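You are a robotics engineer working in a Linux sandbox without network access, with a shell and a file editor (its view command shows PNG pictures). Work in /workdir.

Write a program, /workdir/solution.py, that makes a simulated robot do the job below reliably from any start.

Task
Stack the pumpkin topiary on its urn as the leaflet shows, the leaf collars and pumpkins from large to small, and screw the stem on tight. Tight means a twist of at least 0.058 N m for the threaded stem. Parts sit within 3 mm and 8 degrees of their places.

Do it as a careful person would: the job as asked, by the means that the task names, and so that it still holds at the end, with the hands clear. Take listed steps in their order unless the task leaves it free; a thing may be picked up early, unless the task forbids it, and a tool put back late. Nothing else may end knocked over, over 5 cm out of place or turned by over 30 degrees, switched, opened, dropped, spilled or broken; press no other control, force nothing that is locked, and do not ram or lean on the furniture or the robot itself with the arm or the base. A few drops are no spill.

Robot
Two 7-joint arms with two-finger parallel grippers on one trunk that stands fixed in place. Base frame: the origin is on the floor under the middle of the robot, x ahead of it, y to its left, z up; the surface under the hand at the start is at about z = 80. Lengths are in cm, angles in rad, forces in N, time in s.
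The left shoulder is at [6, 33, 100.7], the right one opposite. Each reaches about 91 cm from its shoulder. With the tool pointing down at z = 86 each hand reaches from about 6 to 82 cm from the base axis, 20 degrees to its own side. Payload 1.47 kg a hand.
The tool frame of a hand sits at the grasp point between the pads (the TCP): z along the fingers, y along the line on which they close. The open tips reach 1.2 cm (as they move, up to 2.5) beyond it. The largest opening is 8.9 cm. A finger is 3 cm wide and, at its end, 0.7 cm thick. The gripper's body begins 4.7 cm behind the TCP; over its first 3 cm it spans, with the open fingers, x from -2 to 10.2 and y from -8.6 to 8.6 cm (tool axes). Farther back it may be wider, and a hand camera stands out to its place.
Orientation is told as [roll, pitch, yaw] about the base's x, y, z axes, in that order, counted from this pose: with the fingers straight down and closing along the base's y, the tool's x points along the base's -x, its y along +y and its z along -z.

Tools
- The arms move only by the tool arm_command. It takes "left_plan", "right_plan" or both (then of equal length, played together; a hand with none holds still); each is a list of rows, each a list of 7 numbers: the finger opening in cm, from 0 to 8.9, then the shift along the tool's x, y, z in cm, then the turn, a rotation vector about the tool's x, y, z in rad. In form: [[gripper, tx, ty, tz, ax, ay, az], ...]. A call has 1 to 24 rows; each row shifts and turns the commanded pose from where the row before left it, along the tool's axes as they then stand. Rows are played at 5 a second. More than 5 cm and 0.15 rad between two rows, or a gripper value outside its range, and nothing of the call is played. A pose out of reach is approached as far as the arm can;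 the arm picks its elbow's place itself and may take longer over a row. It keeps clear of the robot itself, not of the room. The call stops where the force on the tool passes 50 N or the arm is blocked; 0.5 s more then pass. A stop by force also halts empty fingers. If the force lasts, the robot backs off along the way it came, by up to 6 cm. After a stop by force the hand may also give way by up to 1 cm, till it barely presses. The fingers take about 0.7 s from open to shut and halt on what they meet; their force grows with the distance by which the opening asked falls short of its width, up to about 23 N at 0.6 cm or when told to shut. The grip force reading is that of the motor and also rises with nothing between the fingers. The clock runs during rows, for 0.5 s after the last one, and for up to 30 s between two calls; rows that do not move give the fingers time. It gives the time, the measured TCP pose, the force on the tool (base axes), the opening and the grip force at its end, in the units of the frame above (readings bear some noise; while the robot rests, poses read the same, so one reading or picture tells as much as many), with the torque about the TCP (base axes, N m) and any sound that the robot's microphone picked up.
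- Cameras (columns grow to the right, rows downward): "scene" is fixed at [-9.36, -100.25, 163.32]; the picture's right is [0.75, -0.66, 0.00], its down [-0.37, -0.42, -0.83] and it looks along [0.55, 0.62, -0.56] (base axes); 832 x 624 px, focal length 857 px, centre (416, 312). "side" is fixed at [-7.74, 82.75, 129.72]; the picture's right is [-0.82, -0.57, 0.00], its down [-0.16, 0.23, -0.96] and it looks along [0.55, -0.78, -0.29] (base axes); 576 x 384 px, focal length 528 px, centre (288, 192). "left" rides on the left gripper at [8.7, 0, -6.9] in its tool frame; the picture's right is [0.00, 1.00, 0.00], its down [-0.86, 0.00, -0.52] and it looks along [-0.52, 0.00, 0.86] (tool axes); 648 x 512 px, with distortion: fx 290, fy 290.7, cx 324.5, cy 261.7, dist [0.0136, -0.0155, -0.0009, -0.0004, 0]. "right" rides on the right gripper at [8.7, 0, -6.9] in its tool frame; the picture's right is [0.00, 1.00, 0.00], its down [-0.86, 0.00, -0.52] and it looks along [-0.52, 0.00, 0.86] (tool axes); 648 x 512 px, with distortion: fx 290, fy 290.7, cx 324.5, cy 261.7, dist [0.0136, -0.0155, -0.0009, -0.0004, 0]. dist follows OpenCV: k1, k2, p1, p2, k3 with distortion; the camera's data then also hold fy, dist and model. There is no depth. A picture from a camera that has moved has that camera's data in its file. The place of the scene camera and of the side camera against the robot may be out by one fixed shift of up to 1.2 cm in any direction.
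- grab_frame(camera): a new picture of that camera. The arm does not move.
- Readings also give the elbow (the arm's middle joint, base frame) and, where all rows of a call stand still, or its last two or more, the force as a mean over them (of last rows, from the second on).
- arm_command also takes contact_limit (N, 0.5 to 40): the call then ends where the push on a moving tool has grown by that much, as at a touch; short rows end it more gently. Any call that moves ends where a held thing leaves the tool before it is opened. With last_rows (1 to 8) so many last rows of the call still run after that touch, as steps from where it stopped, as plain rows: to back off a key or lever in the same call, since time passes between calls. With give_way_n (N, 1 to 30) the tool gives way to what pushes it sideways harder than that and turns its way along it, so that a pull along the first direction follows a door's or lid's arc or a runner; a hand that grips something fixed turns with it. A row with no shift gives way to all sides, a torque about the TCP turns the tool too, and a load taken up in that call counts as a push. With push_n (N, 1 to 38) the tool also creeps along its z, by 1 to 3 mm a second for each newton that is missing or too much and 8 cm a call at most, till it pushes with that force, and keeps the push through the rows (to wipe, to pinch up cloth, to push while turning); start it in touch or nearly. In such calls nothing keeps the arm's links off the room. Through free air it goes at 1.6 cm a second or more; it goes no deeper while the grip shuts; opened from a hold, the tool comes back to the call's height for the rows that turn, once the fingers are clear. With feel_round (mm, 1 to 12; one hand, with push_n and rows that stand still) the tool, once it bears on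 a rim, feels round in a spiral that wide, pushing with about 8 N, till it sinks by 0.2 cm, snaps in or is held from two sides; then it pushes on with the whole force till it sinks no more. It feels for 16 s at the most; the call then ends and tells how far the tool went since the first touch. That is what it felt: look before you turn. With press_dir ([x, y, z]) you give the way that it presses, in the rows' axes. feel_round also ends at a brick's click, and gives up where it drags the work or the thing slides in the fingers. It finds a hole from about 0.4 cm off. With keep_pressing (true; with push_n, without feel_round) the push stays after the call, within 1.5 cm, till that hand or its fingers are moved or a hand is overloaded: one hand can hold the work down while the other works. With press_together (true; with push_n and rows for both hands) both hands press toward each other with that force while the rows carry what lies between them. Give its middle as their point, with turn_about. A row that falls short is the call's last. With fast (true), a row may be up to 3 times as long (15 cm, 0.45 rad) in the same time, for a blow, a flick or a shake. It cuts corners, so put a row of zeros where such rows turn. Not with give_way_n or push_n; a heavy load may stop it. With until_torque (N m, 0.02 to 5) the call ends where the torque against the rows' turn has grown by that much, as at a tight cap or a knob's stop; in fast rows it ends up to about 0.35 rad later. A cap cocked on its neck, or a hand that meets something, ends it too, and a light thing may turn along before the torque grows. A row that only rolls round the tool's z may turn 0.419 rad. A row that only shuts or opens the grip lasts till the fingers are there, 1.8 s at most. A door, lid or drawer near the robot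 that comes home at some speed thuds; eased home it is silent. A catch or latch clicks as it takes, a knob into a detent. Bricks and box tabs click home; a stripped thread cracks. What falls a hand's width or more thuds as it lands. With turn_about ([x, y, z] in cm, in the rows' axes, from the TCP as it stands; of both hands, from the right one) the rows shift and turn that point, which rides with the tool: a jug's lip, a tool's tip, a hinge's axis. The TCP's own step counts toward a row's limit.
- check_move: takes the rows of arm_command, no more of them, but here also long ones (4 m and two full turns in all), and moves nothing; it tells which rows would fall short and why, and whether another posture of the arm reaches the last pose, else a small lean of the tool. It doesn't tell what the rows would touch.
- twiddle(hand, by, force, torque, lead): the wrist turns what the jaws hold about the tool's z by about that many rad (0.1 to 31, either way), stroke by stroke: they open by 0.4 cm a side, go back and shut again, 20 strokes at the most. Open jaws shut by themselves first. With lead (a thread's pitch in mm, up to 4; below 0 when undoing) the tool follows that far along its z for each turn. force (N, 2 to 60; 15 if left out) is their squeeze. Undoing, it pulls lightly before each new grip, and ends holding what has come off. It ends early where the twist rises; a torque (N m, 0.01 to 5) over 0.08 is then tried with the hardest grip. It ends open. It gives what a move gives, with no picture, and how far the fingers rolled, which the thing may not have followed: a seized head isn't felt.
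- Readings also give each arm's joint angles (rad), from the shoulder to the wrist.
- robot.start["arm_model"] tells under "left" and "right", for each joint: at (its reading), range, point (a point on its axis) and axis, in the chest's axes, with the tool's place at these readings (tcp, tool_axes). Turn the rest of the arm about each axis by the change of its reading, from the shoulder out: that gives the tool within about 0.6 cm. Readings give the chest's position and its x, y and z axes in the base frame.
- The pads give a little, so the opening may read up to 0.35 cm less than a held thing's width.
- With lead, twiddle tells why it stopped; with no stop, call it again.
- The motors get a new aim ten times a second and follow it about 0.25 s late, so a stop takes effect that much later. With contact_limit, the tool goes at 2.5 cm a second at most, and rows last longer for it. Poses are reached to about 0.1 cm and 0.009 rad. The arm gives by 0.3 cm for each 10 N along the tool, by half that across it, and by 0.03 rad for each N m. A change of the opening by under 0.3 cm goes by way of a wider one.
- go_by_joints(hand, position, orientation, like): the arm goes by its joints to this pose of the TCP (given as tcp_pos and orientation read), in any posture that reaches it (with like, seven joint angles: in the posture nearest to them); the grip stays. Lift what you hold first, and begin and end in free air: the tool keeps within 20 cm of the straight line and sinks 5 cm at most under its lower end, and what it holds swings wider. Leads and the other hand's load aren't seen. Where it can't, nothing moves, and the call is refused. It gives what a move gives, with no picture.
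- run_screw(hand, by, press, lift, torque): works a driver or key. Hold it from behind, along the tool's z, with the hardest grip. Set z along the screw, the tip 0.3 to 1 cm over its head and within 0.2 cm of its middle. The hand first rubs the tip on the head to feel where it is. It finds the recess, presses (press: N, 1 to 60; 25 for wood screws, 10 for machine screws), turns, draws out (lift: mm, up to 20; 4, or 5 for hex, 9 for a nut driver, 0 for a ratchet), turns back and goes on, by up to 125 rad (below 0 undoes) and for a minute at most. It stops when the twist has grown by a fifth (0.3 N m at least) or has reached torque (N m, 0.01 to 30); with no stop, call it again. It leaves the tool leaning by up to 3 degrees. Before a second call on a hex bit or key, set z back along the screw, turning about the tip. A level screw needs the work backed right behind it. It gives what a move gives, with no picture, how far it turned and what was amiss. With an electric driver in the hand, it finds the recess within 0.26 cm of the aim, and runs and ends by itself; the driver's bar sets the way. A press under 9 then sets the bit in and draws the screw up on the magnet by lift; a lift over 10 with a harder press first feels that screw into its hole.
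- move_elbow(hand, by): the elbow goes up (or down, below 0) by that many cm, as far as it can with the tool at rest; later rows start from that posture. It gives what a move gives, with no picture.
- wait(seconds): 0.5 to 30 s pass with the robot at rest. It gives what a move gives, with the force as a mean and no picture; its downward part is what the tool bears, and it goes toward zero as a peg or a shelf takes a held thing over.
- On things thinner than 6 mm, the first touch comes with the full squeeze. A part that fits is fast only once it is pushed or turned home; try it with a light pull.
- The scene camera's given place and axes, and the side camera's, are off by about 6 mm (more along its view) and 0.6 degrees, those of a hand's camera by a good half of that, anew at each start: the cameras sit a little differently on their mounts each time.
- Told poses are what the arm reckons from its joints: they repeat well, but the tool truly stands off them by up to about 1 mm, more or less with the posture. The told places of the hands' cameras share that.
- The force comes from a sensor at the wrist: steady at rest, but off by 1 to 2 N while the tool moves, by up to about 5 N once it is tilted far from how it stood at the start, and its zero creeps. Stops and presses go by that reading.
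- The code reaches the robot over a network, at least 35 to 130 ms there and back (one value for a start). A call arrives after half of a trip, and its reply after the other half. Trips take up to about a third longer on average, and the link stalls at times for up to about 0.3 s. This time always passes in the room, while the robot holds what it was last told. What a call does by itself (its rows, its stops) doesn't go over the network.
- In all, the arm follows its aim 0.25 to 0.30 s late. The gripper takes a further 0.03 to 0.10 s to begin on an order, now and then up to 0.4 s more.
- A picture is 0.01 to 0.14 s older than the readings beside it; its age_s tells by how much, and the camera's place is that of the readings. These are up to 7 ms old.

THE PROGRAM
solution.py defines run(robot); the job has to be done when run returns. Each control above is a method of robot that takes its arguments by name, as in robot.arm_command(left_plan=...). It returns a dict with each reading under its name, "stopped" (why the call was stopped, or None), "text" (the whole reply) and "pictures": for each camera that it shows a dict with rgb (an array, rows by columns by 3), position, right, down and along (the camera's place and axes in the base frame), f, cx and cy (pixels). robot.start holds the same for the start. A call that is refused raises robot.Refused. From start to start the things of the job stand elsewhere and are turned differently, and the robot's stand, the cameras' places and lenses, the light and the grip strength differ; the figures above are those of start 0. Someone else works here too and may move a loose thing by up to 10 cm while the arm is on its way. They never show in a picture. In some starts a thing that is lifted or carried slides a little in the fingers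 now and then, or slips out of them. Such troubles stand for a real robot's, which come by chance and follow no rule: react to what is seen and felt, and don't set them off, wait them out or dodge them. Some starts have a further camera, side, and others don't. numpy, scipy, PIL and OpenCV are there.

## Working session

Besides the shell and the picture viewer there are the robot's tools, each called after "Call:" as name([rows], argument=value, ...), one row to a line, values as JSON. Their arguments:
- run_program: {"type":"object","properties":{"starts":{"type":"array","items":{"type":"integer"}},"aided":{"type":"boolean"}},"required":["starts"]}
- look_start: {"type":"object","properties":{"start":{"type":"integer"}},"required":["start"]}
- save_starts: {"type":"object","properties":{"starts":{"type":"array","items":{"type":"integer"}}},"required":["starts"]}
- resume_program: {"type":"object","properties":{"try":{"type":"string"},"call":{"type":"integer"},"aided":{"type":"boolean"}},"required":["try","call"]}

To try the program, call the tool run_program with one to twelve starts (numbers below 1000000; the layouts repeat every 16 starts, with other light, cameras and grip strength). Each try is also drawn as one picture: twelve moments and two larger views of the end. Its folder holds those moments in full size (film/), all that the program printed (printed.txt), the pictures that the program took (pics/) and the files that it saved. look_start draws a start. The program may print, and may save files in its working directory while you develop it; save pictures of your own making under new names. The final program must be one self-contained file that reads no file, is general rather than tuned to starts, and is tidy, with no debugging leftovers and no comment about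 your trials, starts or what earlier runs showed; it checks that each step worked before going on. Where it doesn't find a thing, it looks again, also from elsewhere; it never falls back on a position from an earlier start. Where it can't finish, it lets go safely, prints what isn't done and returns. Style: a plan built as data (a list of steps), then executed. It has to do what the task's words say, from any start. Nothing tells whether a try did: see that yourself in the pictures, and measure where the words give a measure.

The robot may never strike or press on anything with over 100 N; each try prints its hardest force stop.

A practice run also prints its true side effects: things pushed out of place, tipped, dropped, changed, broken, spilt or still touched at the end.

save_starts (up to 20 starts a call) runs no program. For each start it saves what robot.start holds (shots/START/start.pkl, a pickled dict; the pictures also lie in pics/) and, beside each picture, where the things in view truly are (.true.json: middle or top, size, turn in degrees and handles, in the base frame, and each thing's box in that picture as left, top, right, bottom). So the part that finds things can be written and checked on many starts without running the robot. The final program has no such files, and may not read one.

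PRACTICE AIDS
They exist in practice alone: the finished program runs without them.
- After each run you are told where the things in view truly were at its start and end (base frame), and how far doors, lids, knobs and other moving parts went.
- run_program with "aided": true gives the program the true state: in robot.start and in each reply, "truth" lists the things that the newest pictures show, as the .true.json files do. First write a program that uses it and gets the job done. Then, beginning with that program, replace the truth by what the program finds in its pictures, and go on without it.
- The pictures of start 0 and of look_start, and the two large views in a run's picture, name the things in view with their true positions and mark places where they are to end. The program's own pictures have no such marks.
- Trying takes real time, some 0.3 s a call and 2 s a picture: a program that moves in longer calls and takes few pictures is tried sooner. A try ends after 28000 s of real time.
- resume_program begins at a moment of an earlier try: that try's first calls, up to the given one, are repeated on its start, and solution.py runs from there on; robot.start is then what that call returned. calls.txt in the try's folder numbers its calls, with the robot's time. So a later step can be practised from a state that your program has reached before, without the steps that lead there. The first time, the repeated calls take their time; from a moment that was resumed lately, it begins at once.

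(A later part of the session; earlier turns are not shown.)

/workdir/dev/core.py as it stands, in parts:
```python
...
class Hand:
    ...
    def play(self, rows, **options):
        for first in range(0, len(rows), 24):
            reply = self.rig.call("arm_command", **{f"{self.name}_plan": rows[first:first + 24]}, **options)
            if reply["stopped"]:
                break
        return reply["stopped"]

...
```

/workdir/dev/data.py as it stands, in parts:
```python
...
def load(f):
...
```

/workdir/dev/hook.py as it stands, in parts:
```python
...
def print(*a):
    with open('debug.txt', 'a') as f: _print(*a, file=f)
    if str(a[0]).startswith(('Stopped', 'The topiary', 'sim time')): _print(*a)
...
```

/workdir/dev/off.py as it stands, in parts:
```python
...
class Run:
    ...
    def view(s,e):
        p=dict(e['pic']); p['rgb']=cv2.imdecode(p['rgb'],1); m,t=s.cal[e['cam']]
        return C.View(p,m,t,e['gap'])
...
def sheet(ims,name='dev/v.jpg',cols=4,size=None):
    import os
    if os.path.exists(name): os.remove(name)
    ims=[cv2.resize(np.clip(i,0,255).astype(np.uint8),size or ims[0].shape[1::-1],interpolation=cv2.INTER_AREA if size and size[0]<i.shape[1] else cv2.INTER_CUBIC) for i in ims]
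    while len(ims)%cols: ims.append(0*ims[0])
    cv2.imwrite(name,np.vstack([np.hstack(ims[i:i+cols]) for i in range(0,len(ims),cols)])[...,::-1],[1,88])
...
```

Call:
run_program(starts=[35,37,39,42,44,46], aided=true)

```text
start 35: the program ran to its end; ended at 883 s after 478 calls; force stops 0; side effects: none; picture: runs/018_start35/film.png
truly, at the start (base frame, cm): topiary urn middle [70.2, -13.7, 91.5], turned 180.0 degrees; leaf collar middle [75.2, -42.2, 81.7], turned 111.0 degrees; large topiary pumpkin middle [56.0, -15.0, 82.2], turned -37.0 degrees; leaf collar middle [68.7, -24.1, 80.8], turned -81.0 degrees; middle-sized topiary pumpkin middle [48.6, 4.1, 81.9], turned 161.0 degrees; leaf collar middle [58.4, -51.1, 81.7], turned -168.0 degrees; small topiary pumpkin middle [57.0, -25.2, 81.6], turned -130.0 degrees; threaded stem middle [65.1, -36.1, 82.6], turned -19.0 degrees; topiary pumpkin board middle [66.5, 6.6, 80.4], turned -95.0 degrees; fabric maple leaf middle [61.5, -61.3, 80.0], its own corners [[65.6, -59.9, 80.0], [57.8, -58.9, 80.0], [56.9, -63.3, 80.0], [65.4, -64.4, 80.0]], 100% lying open
truly, at the end (base frame, cm): topiary urn middle [70.3, -13.4, 91.5], turned 177.0 degrees; leaf collar middle [70.2, -13.5, 86.8], turned 126.0 degrees; large topiary pumpkin middle [70.2, -13.4, 89.8], turned -83.0 degrees; leaf collar middle [70.2, -13.4, 92.8], turned -69.0 degrees; middle-sized topiary pumpkin middle [70.2, -13.4, 95.5], turned 112.0 degrees; leaf collar middle [70.2, -13.4, 98.2], turned -89.0 degrees; small topiary pumpkin middle [70.3, -13.4, 100.6], turned 173.0 degrees; threaded stem middle [70.3, -13.4, 103.9], turned -96.0 degrees
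truly, parts that move: middle bench drawer slides from 0 (shut) to 360 (open) mm: 0 at the start, 0 to 0 on the way, 0 at the end; lantern door turns from 0 (shut) to 120 (open) degrees: 0 at the start, 0 to 0 on the way, 0 at the end; left bench drawer slides from 0 (shut) to 360 (open) mm: 0 at the start, 0 to 0 on the way, 0 at the end; right bench drawer slides from 0 (shut) to 360 (open) mm: 0 at the start, 0 to 0 on the way, 0 at the end
The topiary is stacked and its stem is tight.
sim time 883.0 calls 478 pics 77 cpu 33

start 37: the program ran to its end; ended at 971 s after 567 calls; force stops 0; side effects: none; picture: runs/018_start37/film.png
truly, at the start (base frame, cm): topiary urn middle [48.5, -12.6, 91.5], turned 34.0 degrees; leaf collar middle [61.3, -50.7, 81.7], turned -22.0 degrees; large topiary pumpkin middle [47.8, 13.1, 83.1], turned -20.0 degrees; leaf collar middle [63.0, -21.9, 80.8], turned 9.0 degrees; middle-sized topiary pumpkin middle [66.3, -10.1, 81.9], turned -8.0 degrees; leaf collar middle [48.4, -42.3, 81.7], turned 97.0 degrees; small topiary pumpkin middle [44.2, -0.9, 82.1], turned 62.0 degrees; threaded stem middle [58.0, -41.3, 82.6], turned -12.0 degrees; mini pumpkin middle [51.7, 28.0, 83.6], turned 118.0 degrees; topiary pumpkin board middle [57.5, 6.8, 80.4], turned -81.0 degrees; mini pumpkin middle [58.0, 29.5, 83.6], turned -5.0 degrees; tall foam gourd middle [57.0, 36.7, 87.5], turned -76.0 degrees; wooden crate middle [55.0, 36.0, 85.5], turned 0.0 degrees
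truly, at the end (base frame, cm): topiary urn middle [48.5, -12.7, 91.5], turned 34.0 degrees; leaf collar middle [48.4, -12.6, 86.8], turned 17.0 degrees; large topiary pumpkin middle [48.5, -12.7, 89.8], turned -65.0 degrees; leaf collar middle [48.5, -12.7, 92.8], turned 38.0 degrees; middle-sized topiary pumpkin middle [48.5, -12.6, 95.5], turned 137.0 degrees; leaf collar middle [48.5, -12.7, 98.2], turned 141.0 degrees; small topiary pumpkin middle [48.5, -12.7, 100.6], turned 59.0 degrees; threaded stem middle [48.5, -12.7, 103.9], turned 13.0 degrees; tall foam gourd middle [57.0, 36.7, 87.5], turned -76.0 degrees; wooden crate middle [55.0, 36.0, 85.5], turned 0.0 degrees; mini pumpkin middle [51.7, 28.0, 83.6], turned 118.0 degrees; fabric maple leaf middle [51.5, -61.3, 80.0], its own corners [[55.6, -59.9, 80.0], [47.8, -58.9, 80.0], [46.9, -63.3, 80.0], [55.4, -64.4, 80.0]], 100% lying open; topiary collar board middle [58.7, -42.1, 80.4], turned -95.0 degrees; mini pumpkin middle [58.0, 29.5, 83.6], turned -5.0 degrees
truly, parts that move: lantern door turns from 0 (shut) to 120 (open) degrees: 0 at the start, 0 to 0 on the way, 0 at the end; middle bench drawer slides from 0 (shut) to 360 (open) mm: 0 at the start, 0 to 0 on the way, 0 at the end; left bench drawer slides from 0 (shut) to 360 (open) mm: 0 at the start, 0 to 0 on the way, 0 at the end
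The topiary is stacked and its stem is tight.
sim time 970.8 calls 567 pics 94 cpu 53

start 39: the program ran to its end; ended at 979 s after 580 calls; force stops 0; side effects: none; picture: runs/018_start39/film.png
truly, at the start (base frame, cm): topiary urn middle [66.7, -2.6, 91.5], turned -174.0 degrees; leaf collar middle [68.7, -36.8, 81.7], turned -170.0 degrees; large topiary pumpkin middle [55.5, 6.5, 82.2], turned -82.0 degrees; leaf collar middle [70.8, -16.4, 81.7], turned 166.0 degrees; middle-sized topiary pumpkin middle [55.1, 15.7, 81.9], turned -92.0 degrees; leaf collar middle [55.9, -39.1, 81.5], turned -117.0 degrees; small topiary pumpkin middle [72.8, 15.1, 82.5], turned 8.0 degrees; threaded stem middle [76.2, 4.0, 81.7], turned -134.0 degrees; topiary pumpkin board middle [67.0, 21.5, 80.4], turned -81.0 degrees; mini pumpkin middle [61.7, 43.0, 83.6], turned 118.0 degrees; mini pumpkin middle [68.0, 44.5, 83.6], turned -5.0 degrees; middle bench drawer middle [50.7, -4.0, 66.9], slid to 0.0 (shut 0.0, open 36.0); topiary collar board middle [67.4, -27.0, 80.4], turned -91.0 degrees
truly, at the end (base frame, cm): topiary urn middle [67.9, -2.6, 91.5], turned 171.0 degrees; leaf collar middle [67.8, -2.7, 86.8], turned -151.0 degrees; large topiary pumpkin middle [67.9, -2.7, 89.8], turned -126.0 degrees; leaf collar middle [67.8, -2.7, 92.8], turned 151.0 degrees; middle-sized topiary pumpkin middle [67.8, -2.7, 95.5], turned -122.0 degrees; leaf collar middle [67.8, -2.7, 98.2], turned 169.0 degrees; small topiary pumpkin middle [67.9, -2.7, 100.6], turned -86.0 degrees; threaded stem middle [67.9, -2.6, 103.9], turned -50.0 degrees
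truly, parts that move: middle bench drawer slides from 0 (shut) to 360 (open) mm: 0 at the start, 0 to 0 on the way, 0 at the end; lantern door turns from 0 (shut) to 120 (open) degrees: 0 at the start, 0 to 0 on the way, 0 at the end; right bench drawer slides from 0 (shut) to 360 (open) mm: 0 at the start, 0 to 0 on the way, 0 at the end
The topiary is stacked and its stem is tight.
sim time 978.7 calls 580 pics 84 cpu 36

start 42: the program ran to its end; ended at 988 s after 559 calls; force stops 0; side effects: none; picture: runs/018_start42/film.png
truly, at the start (base frame, cm): topiary urn middle [58.2, -16.8, 91.5], turned 64.0 degrees; leaf collar middle [65.3, -51.4, 81.7], turned 101.0 degrees; large topiary pumpkin middle [54.4, 14.1, 83.1], turned -152.0 degrees; leaf collar middle [44.8, -31.9, 81.4], turned -7.0 degrees; middle-sized topiary pumpkin middle [60.3, -2.4, 82.8], turned -107.0 degrees; leaf collar middle [44.8, -22.3, 80.8], turned 164.0 degrees; small topiary pumpkin middle [45.4, -4.3, 81.6], turned -132.0 degrees; threaded stem middle [47.6, -55.8, 80.9], turned 167.0 degrees; mini pumpkin middle [51.7, 28.0, 83.6], turned 118.0 degrees; mini pumpkin middle [58.0, 29.5, 83.6], turned -5.0 degrees; topiary pumpkin board middle [60.7, 6.5, 80.4], turned -91.0 degrees; tall foam gourd middle [57.0, 36.7, 87.5], turned -76.0 degrees; wooden crate middle [55.0, 36.0, 85.5], turned 0.0 degrees
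truly, at the end (base frame, cm): topiary urn middle [58.3, -16.7, 91.5], turned 62.0 degrees; leaf collar middle [58.4, -16.7, 86.8], turned 130.0 degrees; large topiary pumpkin middle [58.3, -16.7, 89.8], turned 147.0 degrees; leaf collar middle [58.3, -16.7, 92.8], turned 176.0 degrees; middle-sized topiary pumpkin middle [58.3, -16.7, 95.5], turned -95.0 degrees; leaf collar middle [58.4, -16.7, 98.2], turned 174.0 degrees; small topiary pumpkin middle [58.3, -16.7, 100.6], turned -146.0 degrees; threaded stem middle [58.3, -16.7, 103.9], turned 16.0 degrees; topiary collar board middle [57.7, -40.8, 80.4], turned -88.0 degrees; fabric maple leaf middle [51.5, -61.3, 80.0], its own corners [[55.6, -59.9, 80.0], [47.8, -58.9, 80.0], [46.9, -63.3, 80.0], [55.4, -64.4, 80.0]], 100% lying open
truly, parts that move: lantern door turns from 0 (shut) to 120 (open) degrees: 0 at the start, 0 to 0 on the way, 0 at the end; middle bench drawer slides from 0 (shut) to 360 (open) mm: 0 at the start, 0 to 0 on the way, 0 at the end; right bench drawer slides from 0 (shut) to 360 (open) mm: 0 at the start, 0 to 0 on the way, 0 at the end
The topiary is stacked and its stem is tight.
sim time 988.1 calls 559 pics 84 cpu 44

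start 44: the program ran to its end; ended at 1143 s after 662 calls; force stops 0; side effects: leaf pink was pushed out of place; picture: runs/018_start44/film.png
truly, at the start (base frame, cm): topiary urn middle [67.5, 1.9, 91.5], turned 79.0 degrees; leaf collar middle [71.2, -40.2, 81.3], turned -81.0 degrees; large topiary pumpkin middle [54.3, 27.8, 83.1], turned -178.0 degrees; leaf collar middle [49.1, -20.6, 81.1], turned -9.0 degrees; middle-sized topiary pumpkin middle [49.8, -2.1, 81.9], turned -38.0 degrees; leaf collar middle [51.6, -39.9, 81.4], turned -55.0 degrees; small topiary pumpkin middle [60.2, 14.3, 82.5], turned -157.0 degrees; threaded stem middle [58.1, -7.1, 81.7], turned 145.0 degrees; topiary pumpkin board middle [61.1, 22.6, 80.4], turned -96.0 degrees; mini pumpkin middle [56.7, 43.0, 83.6], turned 118.0 degrees; mini pumpkin middle [63.0, 44.5, 83.6], turned -5.0 degrees; wooden crate middle [60.0, 51.0, 85.5], turned 0.0 degrees; tall foam gourd middle [62.0, 51.7, 87.5], turned -76.0 degrees
truly, at the end (base frame, cm): topiary urn middle [66.6, -0.2, 91.5], turned 28.0 degrees; leaf collar middle [66.6, -0.2, 86.8], turned -115.0 degrees; large topiary pumpkin middle [66.5, -0.2, 89.8], turned 116.0 degrees; leaf collar middle [66.5, -0.2, 92.8], turned -155.0 degrees; middle-sized topiary pumpkin middle [66.5, -0.2, 95.5], turned -133.0 degrees; leaf collar middle [66.5, -0.2, 98.2], turned 37.0 degrees; small topiary pumpkin middle [66.5, -0.2, 100.6], turned 149.0 degrees; threaded stem middle [66.6, -0.2, 103.9], turned 102.0 degrees; wooden crate middle [60.0, 51.0, 85.5], turned 0.0 degrees; tall foam gourd middle [62.0, 51.7, 87.5], turned -76.0 degrees
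truly, parts that move: lantern door turns from 0 (shut) to 120 (open) degrees: 0 at the start, 0 to 0 on the way, 0 at the end; middle bench drawer slides from 0 (shut) to 360 (open) mm: 0 at the start, 0 to 0 on the way, 0 at the end; left bench drawer slides from 0 (shut) to 360 (open) mm: 0 at the start, 0 to 0 on the way, 0 at the end
The topiary is stacked and its stem is tight.
sim time 1142.8 calls 662 pics 95 cpu 44

start 46: the program ran to its end; ended at 1110 s after 597 calls; force stops 0; side effects: none; picture: runs/018_start46/film.png
truly, at the start (base frame, cm): topiary urn middle [62.7, -7.8, 91.5], turned -159.0 degrees; leaf collar middle [71.7, -40.4, 81.5], turned -12.0 degrees; large topiary pumpkin middle [49.7, 1.8, 83.1], turned -132.0 degrees; leaf collar middle [49.8, -26.9, 81.7], turned -52.0 degrees; middle-sized topiary pumpkin middle [64.1, 19.2, 82.8], turned -168.0 degrees; leaf collar middle [49.6, -42.6, 81.4], turned -11.0 degrees; small topiary pumpkin middle [64.7, -1.7, 81.6], turned 93.0 degrees; threaded stem middle [47.5, -8.9, 81.7], turned -76.0 degrees; topiary collar board middle [59.3, -29.3, 80.4], turned -89.0 degrees; topiary pumpkin board middle [55.5, 12.0, 80.4], turned -79.0 degrees; mini pumpkin middle [51.7, 38.0, 83.6], turned 118.0 degrees; middle bench drawer middle [40.7, -9.0, 66.9], slid to 0.0 (shut 0.0, open 36.0)
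truly, at the end (base frame, cm): topiary urn middle [62.6, -7.1, 91.5], turned 140.0 degrees; leaf collar middle [62.6, -7.0, 86.8], turned -8.0 degrees; large topiary pumpkin middle [62.6, -7.0, 89.8], turned 167.0 degrees; leaf collar middle [62.6, -7.0, 92.8], turned -85.0 degrees; middle-sized topiary pumpkin middle [62.5, -7.0, 95.5], turned 143.0 degrees; leaf collar middle [62.5, -7.0, 98.2], turned -87.0 degrees; small topiary pumpkin middle [62.5, -7.0, 100.6], turned 11.0 degrees; threaded stem middle [62.6, -7.1, 103.9], turned -96.0 degrees; tall foam gourd middle [57.0, 46.7, 87.5], turned -76.0 degrees; wooden crate middle [55.0, 46.0, 85.5], turned 0.0 degrees; fabric maple leaf middle [51.5, -51.3, 80.0], its own corners [[55.6, -49.9, 80.0], [47.8, -48.9, 80.0], [46.9, -53.3, 80.0], [55.4, -54.4, 80.0]], 100% lying open; mini pumpkin middle [51.7, 38.0, 83.6], turned 118.0 degrees
truly, parts that move: middle bench drawer slides from 0 (shut) to 360 (open) mm: 0 at the start, 0 to 0 on the way, 0 at the end; lantern door turns from 0 (shut) to 120 (open) degrees: 0 at the start, 0 to 0 on the way, 0 at the end; right bench drawer slides from 0 (shut) to 360 (open) mm: 0 at the start, 0 to 0 on the way, 0 at the end
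The topiary is stacked and its stem is tight.
sim time 1109.9 calls 597 pics 92 cpu 46
```

```bash
cd /workdir; grep -v "shows\|HELD" runs/018_start44/debug.txt | cut -c1-200 | sed 's/arm_command//; s/stopped in row//; s/(right hand)//; s/(left hand)//'
```

```text
  #58 measured urn [67.56  1.83 86.  ] tilt 0 fit 0.97 | err [ 0.06 -0.07 -5.5 ] tilt 0
== cL begins after call 58
  #70 measured cL [ 71.26 -40.06  81.31] tilt 9 fit 1.00 | err [0.06 0.14 0.01] tilt 10
  threading_grasp None 0.0s
  moving_grasp right lean 0.0 cost 1.9+1.8 to [ 65.   -24.    83.79] 1.0s
    #84 set_down   stop= 5 : LIMIT was asked; the commande z=83.96 F=[0.2 0.  0.6] Tz=0.01 gap=2.6 []
  #93 measured cL [ 65.05 -23.86  81.74] tilt 3 fit 1.00 | err [0.05 0.04 0.04] tilt 0
  threading_grasp right lean 0.66 cost 2.4+2.6 to [67.05  1.97 89.28] 0.8s
    #111 thread   stop= 8 : LIMIT was asked; the commande z=106.22 F=[0.1 0.  0.4] Tz=0.0 gap=2.56 []
    #112 thread  FEEL stop=None z=99.74 F=[ 0.6 -0.3  0.2] Tz=0.03 gap=2.56 ['the right tool went since the first touch: [-0.06, 0.05, -6.52]']
    #114 slide_down   stop= 5 : LIMIT was asked; the commande z=89.39 F=[ 0.5 -0.2  1. ] Tz=0.0 gap=2.56 []
  #126 measured urn [67.39  2.   86.  ] tilt 0 fit 0.78 | err [-0.11  0.1  -5.5 ] tilt 0
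== pL begins after call 126
  #134 measured pL [53.78 25.9  81.36] tilt 73 fit 0.36 | err [-7.02  4.5  -1.74] tilt 0
  threading_grasp None 0.0s
  moving_grasp None 0.0s
Trouble with the large pumpkin: there is no good way to take the large pumpkin
  #140 measured pL [53.06 25.59 82.84] tilt 77 fit 0.12 | err [-7.74  4.19 -0.26] tilt 0
  #146 measured pL [60.67 21.45 83.26] tilt 2 fit 0.60 | err [-0.13  0.05  0.16] tilt 0
  threading_grasp right lean 0.66 cost 2.5+3.4 to [67.34  1.79 90.68] 0.9s
    #168 slide_down   stop= 5 : LIMIT was asked; the commande z=90.81 F=[ 1.  -0.9  0.8] Tz=0.01 gap=5.76 []
  #181 measured urn [67.39  2.   86.  ] tilt 0 fit 0.72 | err [-0.11  0.1  -5.5 ] tilt 0
== cM begins after call 181
  #189 measured cM [ 49.06 -20.51  81.01] tilt 8 fit 1.00 | err [-0.04  0.09 -0.09] tilt 10
  threading_grasp None 0.0s
  moving_grasp right lean 0.0 cost 2.0+1.9 to [ 66.   -28.    83.79] 0.9s
    #204 set_down   stop= 7 : LIMIT was asked; the commande z=83.93 F=[-0.5 -0.1  1. ] Tz=0.02 gap=2.56 []
  #213 measured cM [ 66.02 -27.97  81.69] tilt 3 fit 1.00 | err [-0.08  0.13 -0.11] tilt 1
  threading_grasp right lean 0.66 cost 2.4+1.8 to [67.26  1.49 95.28] 1.0s
    #233 slide_down   stop= 5 : LIMIT was asked; the commande z=95.33 F=[0.2 0.  0.7] Tz=0.02 gap=2.6 []
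  #245 measured urn [67.42  1.98 86.  ] tilt 0 fit 0.57 | err [-0.08  0.08 -5.5 ] tilt 0
== pM begins after call 245
  #253 measured pM [49.75 -2.1  82.  ] tilt 0 fit 0.66 | err [-0.05 -0.    0.1 ] tilt 0
  threading_grasp right lean 0.55 cost 2.3+2.9 to [67.2   1.67 96.73] 1.1s
    #274 slide_down   stop= 5 : LIMIT was asked; the commande z=96.71 F=[0.2 0.2 0.5] Tz=0.02 gap=4.97 []
  #287 measured urn [67.38  2.   86.  ] tilt 0 fit 0.56 | err [-0.12  0.1  -5.5 ] tilt 0
== cS begins after call 287
  #295 measured cS [ 51.57 -39.91  81.35] tilt 16 fit 0.99 | err [-0.03  0.09 -0.05] tilt 18
  threading_grasp None 0.0s
  moving_grasp right lean 0.0 cost 1.9+1.8 to [ 58.   -23.    83.79] 0.9s
    #309 set_down   stop= 7 : LIMIT was asked; the commande z=83.84 F=[-0.3  0.  -0.1] Tz=0.01 gap=2.56 []
  #318 measured cS [ 58.02 -22.94  81.59] tilt 1 fit 0.99 | err [-0.08  0.06 -0.11] tilt 0
  threading_grasp right lean 0.55 cost 2.1+1.7 to [ 67.18   1.63 100.7 ] 1.1s
    #336 slide_down   stop= 5 : LIMIT was asked; the commande z=100.69 F=[0.1 0.3 0.5] Tz=0.01 gap=2.6 []
  #349 measured urn [67.4   2.01 86.  ] tilt 0 fit 0.57 | err [-0.1   0.11 -5.5 ] tilt 0
== pS begins after call 349
  #357 measured pS [60.1  14.32 82.58] tilt 2 fit 0.72 | err [-0.1   0.02  0.08] tilt 0
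  threading_grasp right lean 0.55 cost 2.1+1.5 to [ 67.23   1.4  102.22] 0.9s
    #379 slide_down   stop= 5 : LIMIT was asked; the commande z=102.26 F=[ 0.3 -0.2  0.8] Tz=-0.02 gap=4.08 []
  #392 measured urn [67.38  2.   86.  ] tilt 0 fit 0.59 | err [-0.12  0.1  -5.5 ] tilt 0
== stem begins after call 392
  #400 measured stem [58.06 -7.   81.77] tilt 1 fit 0.90 | err [-0.04  0.1   0.07] tilt 0
  threading_grasp right lean 0.5 cost 2.2+3.5 to [ 67.39  -1.11 109.59] 1.1s
    #417 thread   stop= 7 : LIMIT was asked; the commande z=106.32 F=[-0.4  0.   0.1] Tz=0.01 gap=1.56 []
    #418 thread  FEEL stop=None z=106.36 F=[-1.  -2.5  3.2] Tz=0.01 gap=1.56 ['the right tool went since the first touch: [0.18, 0.53, 0.05]']
    #493 screw_on   stop= 10 : the torque grew by the amoun z=105.15 F=[ 2.7 -0.9  1.1] Tz=0.02 gap=2.08 []
    #501 screw_on   stop= 8 : the torque grew by the amount z=105.13 F=[ 2.6 -0.7  1.3] Tz=-0.01 gap=2.04 []
    #502 screw_on   stop=None z=105.12 F=[ 3.3 -0.9  6.2] Tz=0.01 gap=2.04 []
    #503 screw_on   stop=None z=105.15 F=[ 3.5 -1.7  8.3] Tz=0.02 gap=2.04 []
    #504 screw_on   stop=None z=105.15 F=[ 3.3 -2.4  9.4] Tz=0.03 gap=2.04 []
    #520 screw_on   stop= 9 : the torque grew by the amount z=105.23 F=[ 2.9 -1.1  1.3] Tz=-0.01 gap=2.08 []
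    #521 screw_on   stop=None z=105.26 F=[ 2.9 -1.8  7.2] Tz=0.02 gap=2.08 []
    #522 screw_on   stop=None z=105.26 F=[ 3.1 -2.3  8.7] Tz=0.04 gap=2.08 []
    #534 screw_on   stop= 9 : the torque grew by the amount z=105.32 F=[ 2.6 -0.8  0.8] Tz=0.01 gap=1.96 []
    #535 screw_on   stop=None z=105.34 F=[ 3.5 -1.2  7.1] Tz=0.06 gap=1.96 []
    #536 screw_on   stop=None z=105.34 F=[ 4.2 -1.6  8.5] Tz=0.06 gap=1.96 []
    #540 screw_on   stop= 7 : the torque grew by the amount z=105.20 F=[2.8 0.6 0.6] Tz=0.03 gap=2.0 []
    #541 screw_on   stop=None z=105.21 F=[ 3.8 -0.4  6.6] Tz=0.07 gap=2.0 []
    #542 screw_on   stop=None z=105.22 F=[ 4.3 -1.5  9. ] Tz=0.07 gap=1.96 []
    #543 screw_on   stop=None z=105.24 F=[ 4.  -1.4  9.1] Tz=0.06 gap=1.96 []
    #551 screw_on   stop= 3 : the torque grew by the amount z=105.12 F=[2.6 1.2 1.7] Tz=0.05 gap=1.52 []
    #552 screw_on   stop=None z=105.14 F=[4.3 1.1 6.2] Tz=0.04 gap=1.52 []
    #553 screw_on   stop=None z=105.16 F=[5.2 0.5 7.7] Tz=0.05 gap=1.56 []
    #554 screw_on   stop=None z=105.20 F=[ 5.7 -0.6  9.5] Tz=0.09 gap=1.56 []
    #555 screw_on   stop=None z=105.23 F=[ 5.5 -1.6  9.4] Tz=0.1 gap=1.56 []
    #556 screw_on   stop=None z=105.25 F=[ 5.9 -2.5 10.3] Tz=0.1 gap=1.56 []
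    #560 screw_on   stop= 4 : the torque grew by the amount z=104.95 F=[2.9 0.8 0.4] Tz=0.08 gap=1.56 []
    #561 screw_on   stop=None z=104.97 F=[4.2 0.7 7.2] Tz=0.1 gap=1.56 []
    #562 screw_on   stop=None z=104.99 F=[ 4.3 -0.4  8.4] Tz=0.11 gap=1.56 []
    #563 screw_on   stop=None z=105.04 F=[ 5.3 -0.5  8.7] Tz=0.13 gap=1.56 []
    #570 screw_on   stop= 3 : the torque grew by the amount z=104.94 F=[2.4 1.  1.5] Tz=0.03 gap=1.52 []
    #571 screw_on   stop=None z=104.97 F=[4.1 0.3 5.9] Tz=0.06 gap=1.52 []
    #572 screw_on   stop=None z=104.97 F=[ 4.8 -0.3  7.9] Tz=0.1 gap=1.52 []
    #573 screw_on   stop=None z=105.02 F=[ 5.4 -1.2  9.9] Tz=0.11 gap=1.52 []
    #580 screw_on   stop= 3 : the torque grew by the amount z=104.69 F=[1.5 1.5 1.1] Tz=0.03 gap=1.48 []
    #581 screw_on   stop=None z=104.72 F=[4.1 1.1 6.4] Tz=0.09 gap=1.48 []
    #582 screw_on   stop=None z=104.76 F=[4.7 0.2 7.9] Tz=0.08 gap=1.52 []
    #583 screw_on   stop=None z=104.79 F=[ 5.6 -0.4  9. ] Tz=0.12 gap=1.52 []
    #586 screw_on   stop= 5 : the torque grew by the amount z=104.88 F=[ 1.9 -2.4  0.6] Tz=0.08 gap=1.52 []
    #590 screw_on   stop= 9 : the torque grew by the amount z=105.49 F=[2.2 0.6 1. ] Tz=0.02 gap=1.52 []
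    #591 screw_on   stop=None z=105.50 F=[ 2.7 -1.6  7.2] Tz=0.06 gap=1.52 []
    #592 screw_on   stop=None z=105.54 F=[ 3.1 -2.2  9.4] Tz=0.08 gap=1.48 []
    #596 screw_on   stop= 7 : the torque grew by the amount z=104.63 F=[ 2.3 -0.1  1.4] Tz=0.02 gap=1.52 []
    #597 screw_on   stop=None z=104.68 F=[ 3.2 -1.8  6.7] Tz=0.09 gap=1.52 []
    #604 screw_on   stop= 8 : the torque grew by the amount z=104.78 F=[ 1.6 -0.8  0.8] Tz=0.02 gap=1.52 []
    #605 screw_on   stop=None z=104.82 F=[ 3.  -2.2  6.9] Tz=0.09 gap=1.52 []
    #612 screw_on   stop= 8 : the torque grew by the amount z=104.68 F=[ 2.4 -0.8  0.9] Tz=0.06 gap=1.48 []
    #613 screw_on   stop=None z=104.72 F=[ 3.  -1.8  6.8] Tz=0.08 gap=1.48 []
    #620 screw_on   stop= 8 : the torque grew by the amount z=104.86 F=[ 1.6 -0.7  0.9] Tz=0.03 gap=1.52 []
    #621 screw_on   stop=None z=104.87 F=[ 2.8 -1.9  6.2] Tz=0.1 gap=1.52 []
    #628 screw_on   stop= 9 : the torque grew by the amount z=104.79 F=[ 1.4 -1.1  0.5] Tz=0.03 gap=1.48 []
    #629 screw_on   stop=None z=104.83 F=[ 2.6 -2.3  7.4] Tz=0.08 gap=1.48 []
    #636 screw_on   stop= 8 : the torque grew by the amount z=104.81 F=[ 1.6 -0.1  1. ] Tz=0.0 gap=1.52 []
    #637 screw_on   stop=None z=104.79 F=[ 3.  -1.6  7.2] Tz=0.09 gap=1.52 []
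    #640 screw_on   stop= 3 : the torque grew by the amount z=104.82 F=[ 1.7 -0.9  0.4] Tz=0.01 gap=1.48 []
    #644 screw_on   stop= 5 : the torque grew by the amount z=105.56 F=[1.  1.8 1. ] Tz=0.01 gap=1.52 []
    #645 screw_on   stop=None z=105.55 F=[ 2.9 -2.   7.6] Tz=0.14 gap=1.52 []
  #659 measured urn [66.51 -0.05 86.  ] tilt 0 fit 0.58 | err [-0.09  0.15 -5.5 ] tilt 0
The topiary is stacked and its stem is tight.
sim time 1142.8 calls 662 pics 95 cpu 44
```

View /workdir/runs/018_start44/film.png

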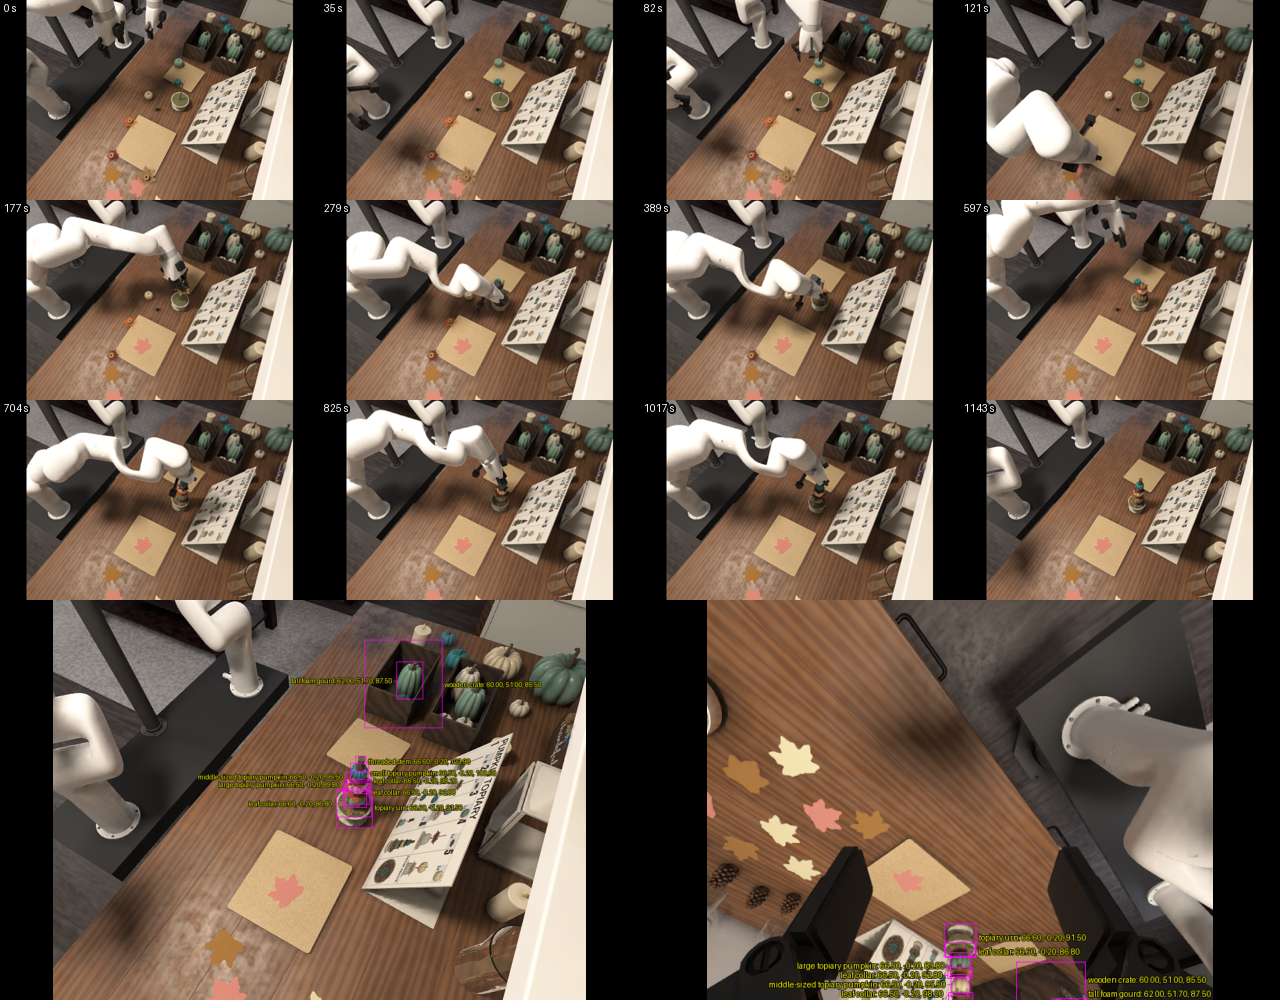

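```bash
cd /workdir; cat > dev/t_a.py <<'E'
from off import *
r=Run('018_start44')
es=[e for e in r.L if 60<=e['n']<=95]
print([(e['n'],e['tag'].split('/')[-1]) for e in es])
sheet([r.view(e).rgb for e in es[:8]],cols=4,size=(486,384))
E
python3 dev/t_a.py; sed -n 60,90p runs/018_start44/calls.txt | cut -c1-150
```

```text
[(66, 'close_views cL'), (68, 'close_views cL'), (70, 'close_views cL'), (73, 'take cL'), (77, 'take cL'), (89, 'close_views cL'), (91, 'close_views cL'), (93, 'close_views cL')]
60 91.2 s go_by_joints
61 93.0 s go_by_joints
62 93.7 s go_by_joints
63 96.0 s go_by_joints
64 97.4 s go_by_joints
65 98.8 s go_by_joints
66 98.8 s grab_frame
67 103.7 s arm_command
68 103.7 s grab_frame
69 107.8 s arm_command
70 107.9 s grab_frame
71 110.3 s arm_command
72 111.9 s go_by_joints
73 112.0 s grab_frame
74 114.6 s arm_command
75 116.2 s arm_command
76 117.4 s arm_command
77 117.4 s grab_frame
78 118.4 s arm_command
79 120.0 s arm_command
80 121.4 s go_by_joints
81 123.0 s go_by_joints
82 124.4 s go_by_joints
83 127.5 s arm_command
84 129.0 s arm_command
85 130.0 s arm_command
86 131.4 s arm_command
87 133.4 s arm_command
88 134.4 s go_by_joints
89 134.5 s grab_frame
90 138.5 s arm_command
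```

View /workdir/dev/v.jpg

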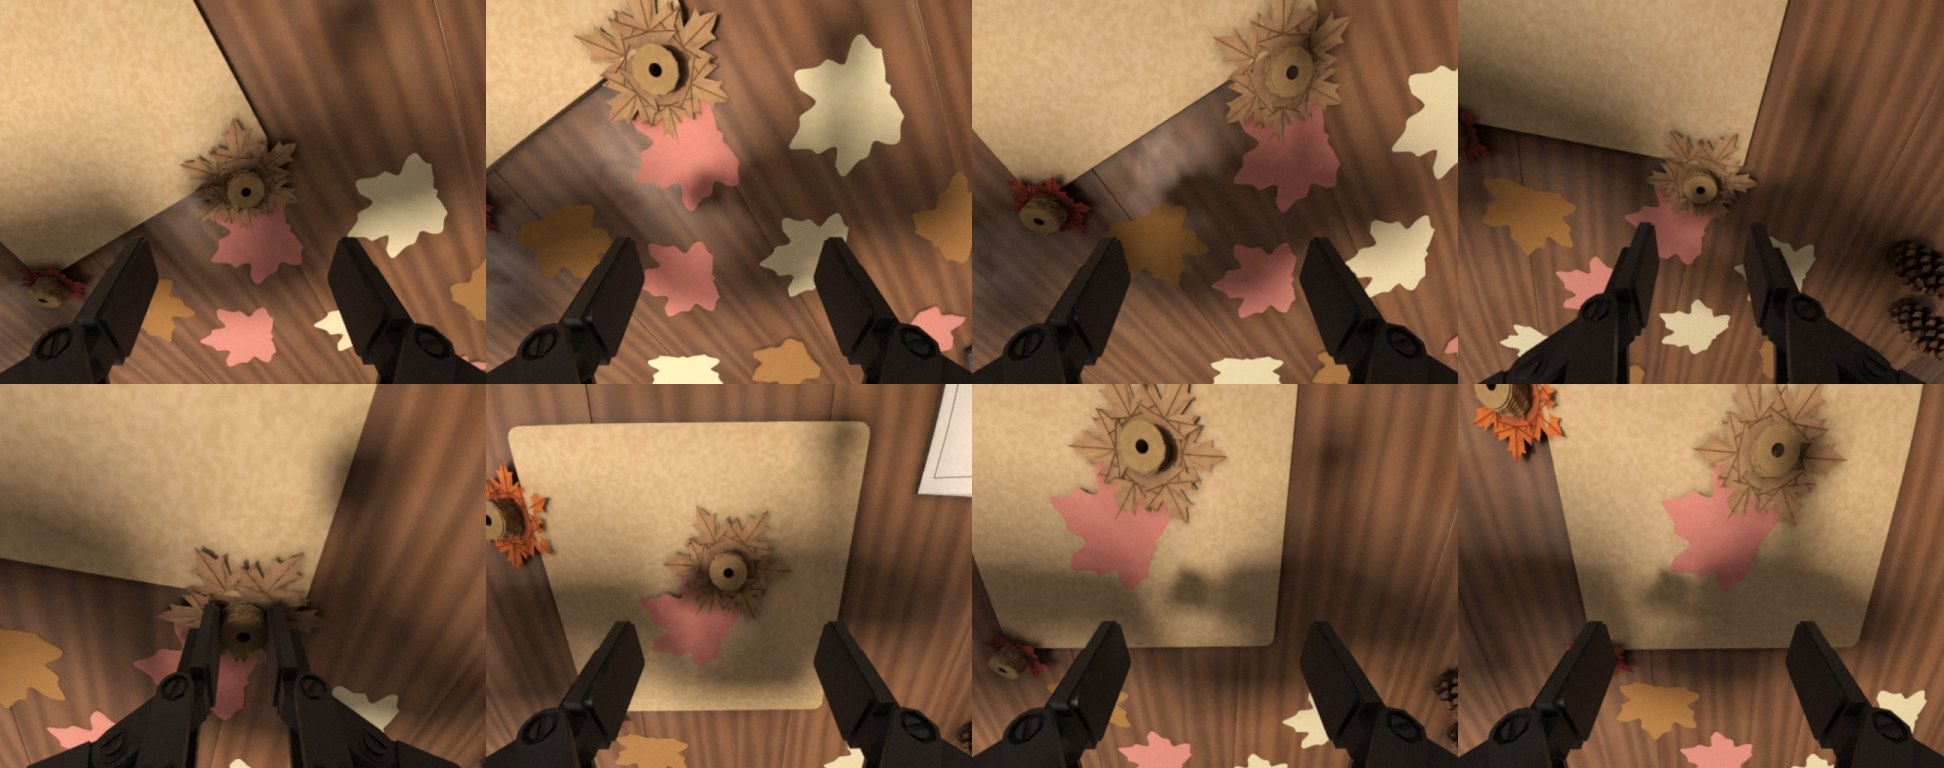

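```bash
cd /workdir; ls runs/018_start44/film | head -20; cat > solution.py <<'E'
import cv2, numpy as np
def run(robot):
    ims=[]
    def snap():
        for c in ('right','scene'):
            ims.append(robot.grab_frame(camera=c)['pictures'][c]['rgb'])
    snap()
    r=robot.arm_command(right_plan=[[0,0,0,-1,0,0,0]]*3); snap()
    r=robot.arm_command(right_plan=[[0,0,0,-2,0,0,0]]*3); snap()
    r=robot.arm_command(right_plan=[[0,0,0,0,0,0.1,0]]*6); snap()
    print(r['text'][:300])
    import pickle; pickle.dump(ims,open('ims.pkl','wb'))
E
```

```text
00_0s.png
01_35s.png
02_82s.png
03_121s.png
04_177s.png
05_279s.png
06_389s.png
07_597s.png
08_704s.png
09_825s.png
10_1017s.png
11_1143s.png
```

Call:
resume_program(try="runs/018_start44", call=77)

```text
start 44: the program ran to its end; ended at 122 s after 11 calls; force stops 0; side effects: leaf pink was pushed out of place; tp collar brown is still touched; picture: runs/019_start44/film.png
truly, at the start (base frame, cm): topiary urn middle [67.5, 1.9, 91.5], turned 79.0 degrees; leaf collar middle [71.2, -40.2, 81.3], turned -81.0 degrees; large topiary pumpkin middle [54.3, 27.8, 83.1], turned -178.0 degrees; leaf collar middle [49.1, -20.6, 81.1], turned -9.0 degrees; middle-sized topiary pumpkin middle [49.8, -2.1, 81.9], turned -38.0 degrees; leaf collar middle [51.6, -39.9, 81.4], turned -55.0 degrees; small topiary pumpkin middle [60.2, 14.3, 82.5], turned -157.0 degrees; threaded stem middle [58.1, -7.1, 81.7], turned 145.0 degrees; topiary pumpkin board middle [61.1, 22.6, 80.4], turned -96.0 degrees; mini pumpkin middle [56.7, 43.0, 83.6], turned 118.0 degrees; mini pumpkin middle [63.0, 44.5, 83.6], turned -5.0 degrees; wooden crate middle [60.0, 51.0, 85.5], turned 0.0 degrees; tall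 foam gourd middle [62.0, 51.7, 87.5], turned -76.0 degrees
truly, at the end (base frame, cm): topiary urn middle [67.5, 1.9, 91.5], turned 79.0 degrees; leaf collar middle [71.2, -40.8, 90.2], turned -82.0 degrees; large topiary pumpkin middle [54.3, 27.8, 83.1], turned -178.0 degrees; leaf collar middle [49.1, -20.6, 81.1], turned -9.0 degrees; middle-sized topiary pumpkin middle [49.8, -2.1, 81.9], turned -38.0 degrees; leaf collar middle [51.7, -39.9, 81.4], turned -55.0 degrees; small topiary pumpkin middle [60.2, 14.3, 82.5], turned -157.0 degrees; threaded stem middle [58.1, -7.1, 81.7], turned 145.0 degrees; fabric maple leaf middle [70.0, -44.6, 86.6], its own corners [[71.8, -47.2, 83.7], [72.0, -41.4, 87.6], [67.7, -41.1, 88.9], [67.6, -45.9, 82.8]], 94% lying open; fabric maple leaf middle [81.7, -48.5, 80.0], its own corners [[83.8, -52.4, 80.0], [83.5, -44.5, 80.0], [79.0, -44.4, 80.0], [79.3, -52.9, 80.0]], 100% lying open; fabric maple leaf middle [63.2, -55.1, 80.0], its own corners [[63.4, -59.5, 80.0], [66.6, -52.2, 80.0], [62.6, -50.1, 80.0], [59.2, -58.0, 80.0]], 100% lying open; fabric maple leaf middle [56.5, -46.3, 80.0], its own corners [[60.6, -44.9, 80.0], [52.8, -43.9, 80.0], [51.9, -48.3, 80.0], [60.4, -49.4, 80.0]], 100% lying open; fabric maple leaf middle [74.7, -58.7, 80.0], its own corners [[75.2, -63.1, 80.0], [77.9, -55.7, 80.0], [73.8, -53.8, 80.0], [70.8, -61.8, 80.0]], 100% lying open; topiary collar board middle [62.6, -26.8, 80.4], turned -89.0 degrees; large pine cone middle [92.5, -43.4, 83.1], turned 0.0 degrees; large pine cone middle [97.0, -50.6, 83.3], turned 70.0 degrees
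truly, parts that move: lantern door turns from 0 (shut) to 120 (open) degrees: 0 at the start, 0 to 0 on the way, 0 at the end; middle bench drawer slides from 0 (shut) to 360 (open) mm: 0 at the start, 0 to 0 on the way, 0 at the end
time: 121.8
left_tcp_pos: [30.02, 43.98, 114.0]
left_orientation: [0.0, 0.002, 0.899]
left_force: [0.0, 0.2, 0.1]
left_wrist_torque: [-0.04, -0.01, -0.01]
left_finger_gap: 8.88
left_grip_force: 0.1
left_joint angles: [0.024, -0.714, -0.26, 2.121, -0.169, 1.717, -2.442]
left_elbow: [-9.31, 34.7, 126.
```

```bash
cd /workdir; cat > dev/t_a.py <<'E'
from off import *
ims=pickle.load(open('/workdir/runs/019_start44/ims.pkl','rb'))
h=[i[200:512,130:520] for i in ims[::2]]
s=[i[380:624,250:555] for i in ims[1::2]]
sheet(h+s,cols=4,size=(480,384))
E
python3 dev/t_a.py
```

```text
(no output)
```

View /workdir/dev/v.jpg

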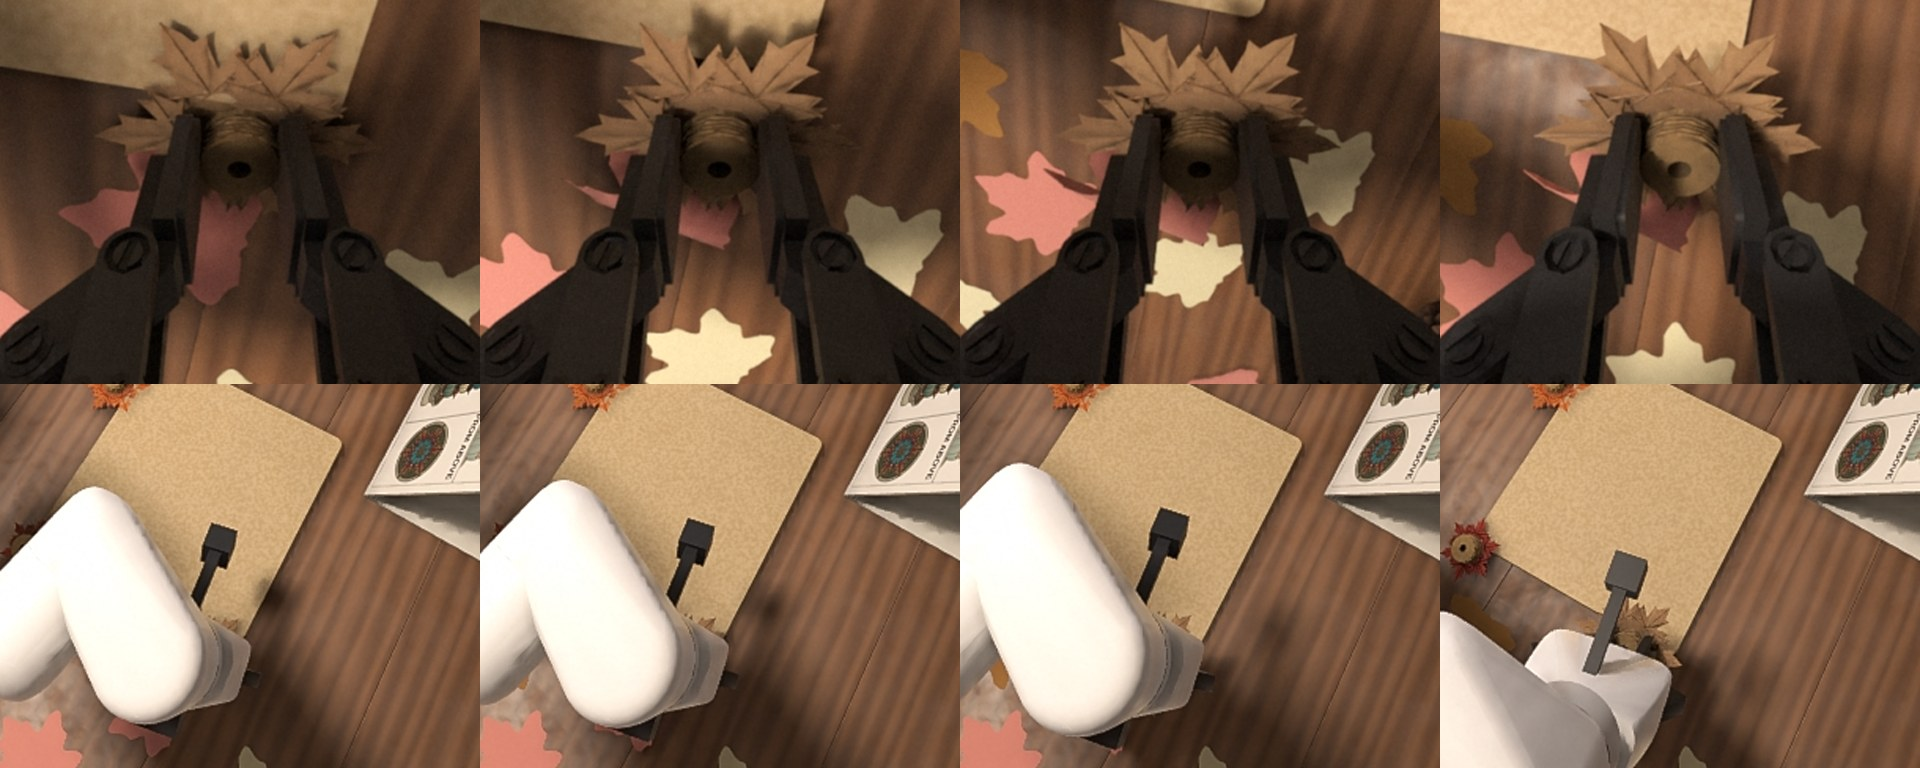

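```bash
cd /workdir; cat > solution.py <<'E'
import cv2, numpy as np
def run(robot):
    def leaf():
        t=robot.grab_frame(camera='right')['truth']
        l=[x for x in t if 'maple' in x['name'] and abs(x['centre'][0]-70)<4 and abs(x['centre'][1]+45)<4]
        c=[x for x in t if x['name']=='leaf collar' and x['size'][0]>8]
        return [(x['centre'],x.get('corners')) for x in l],[(x['centre'],x['tilt']) for x in c]
    print(leaf())
    robot.arm_command(right_plan=[[4.8,0,0,-0.75,0,0,0]])
    for up in (0.75,0.6,0.45,0.3,0.15,0):
        r=robot.arm_command(right_plan=[[0,0,0,0,0,0,0]]); g=r['right_finger_gap']; p=r['right_tcp_pos']
        robot.arm_command(right_plan=[[0,0,0,-1,0,0,0]]*2)
        print(up,g,p,leaf())
        robot.arm_command(right_plan=[[0,0,0,0.5,0,0,0]]*4)
        robot.arm_command(right_plan=[[4.8,0,0,0,0,0,0]])
        robot.arm_command(right_plan=[[4.8,0,0,0.15,0,0,0]])
E
```

```text
(no output)
```

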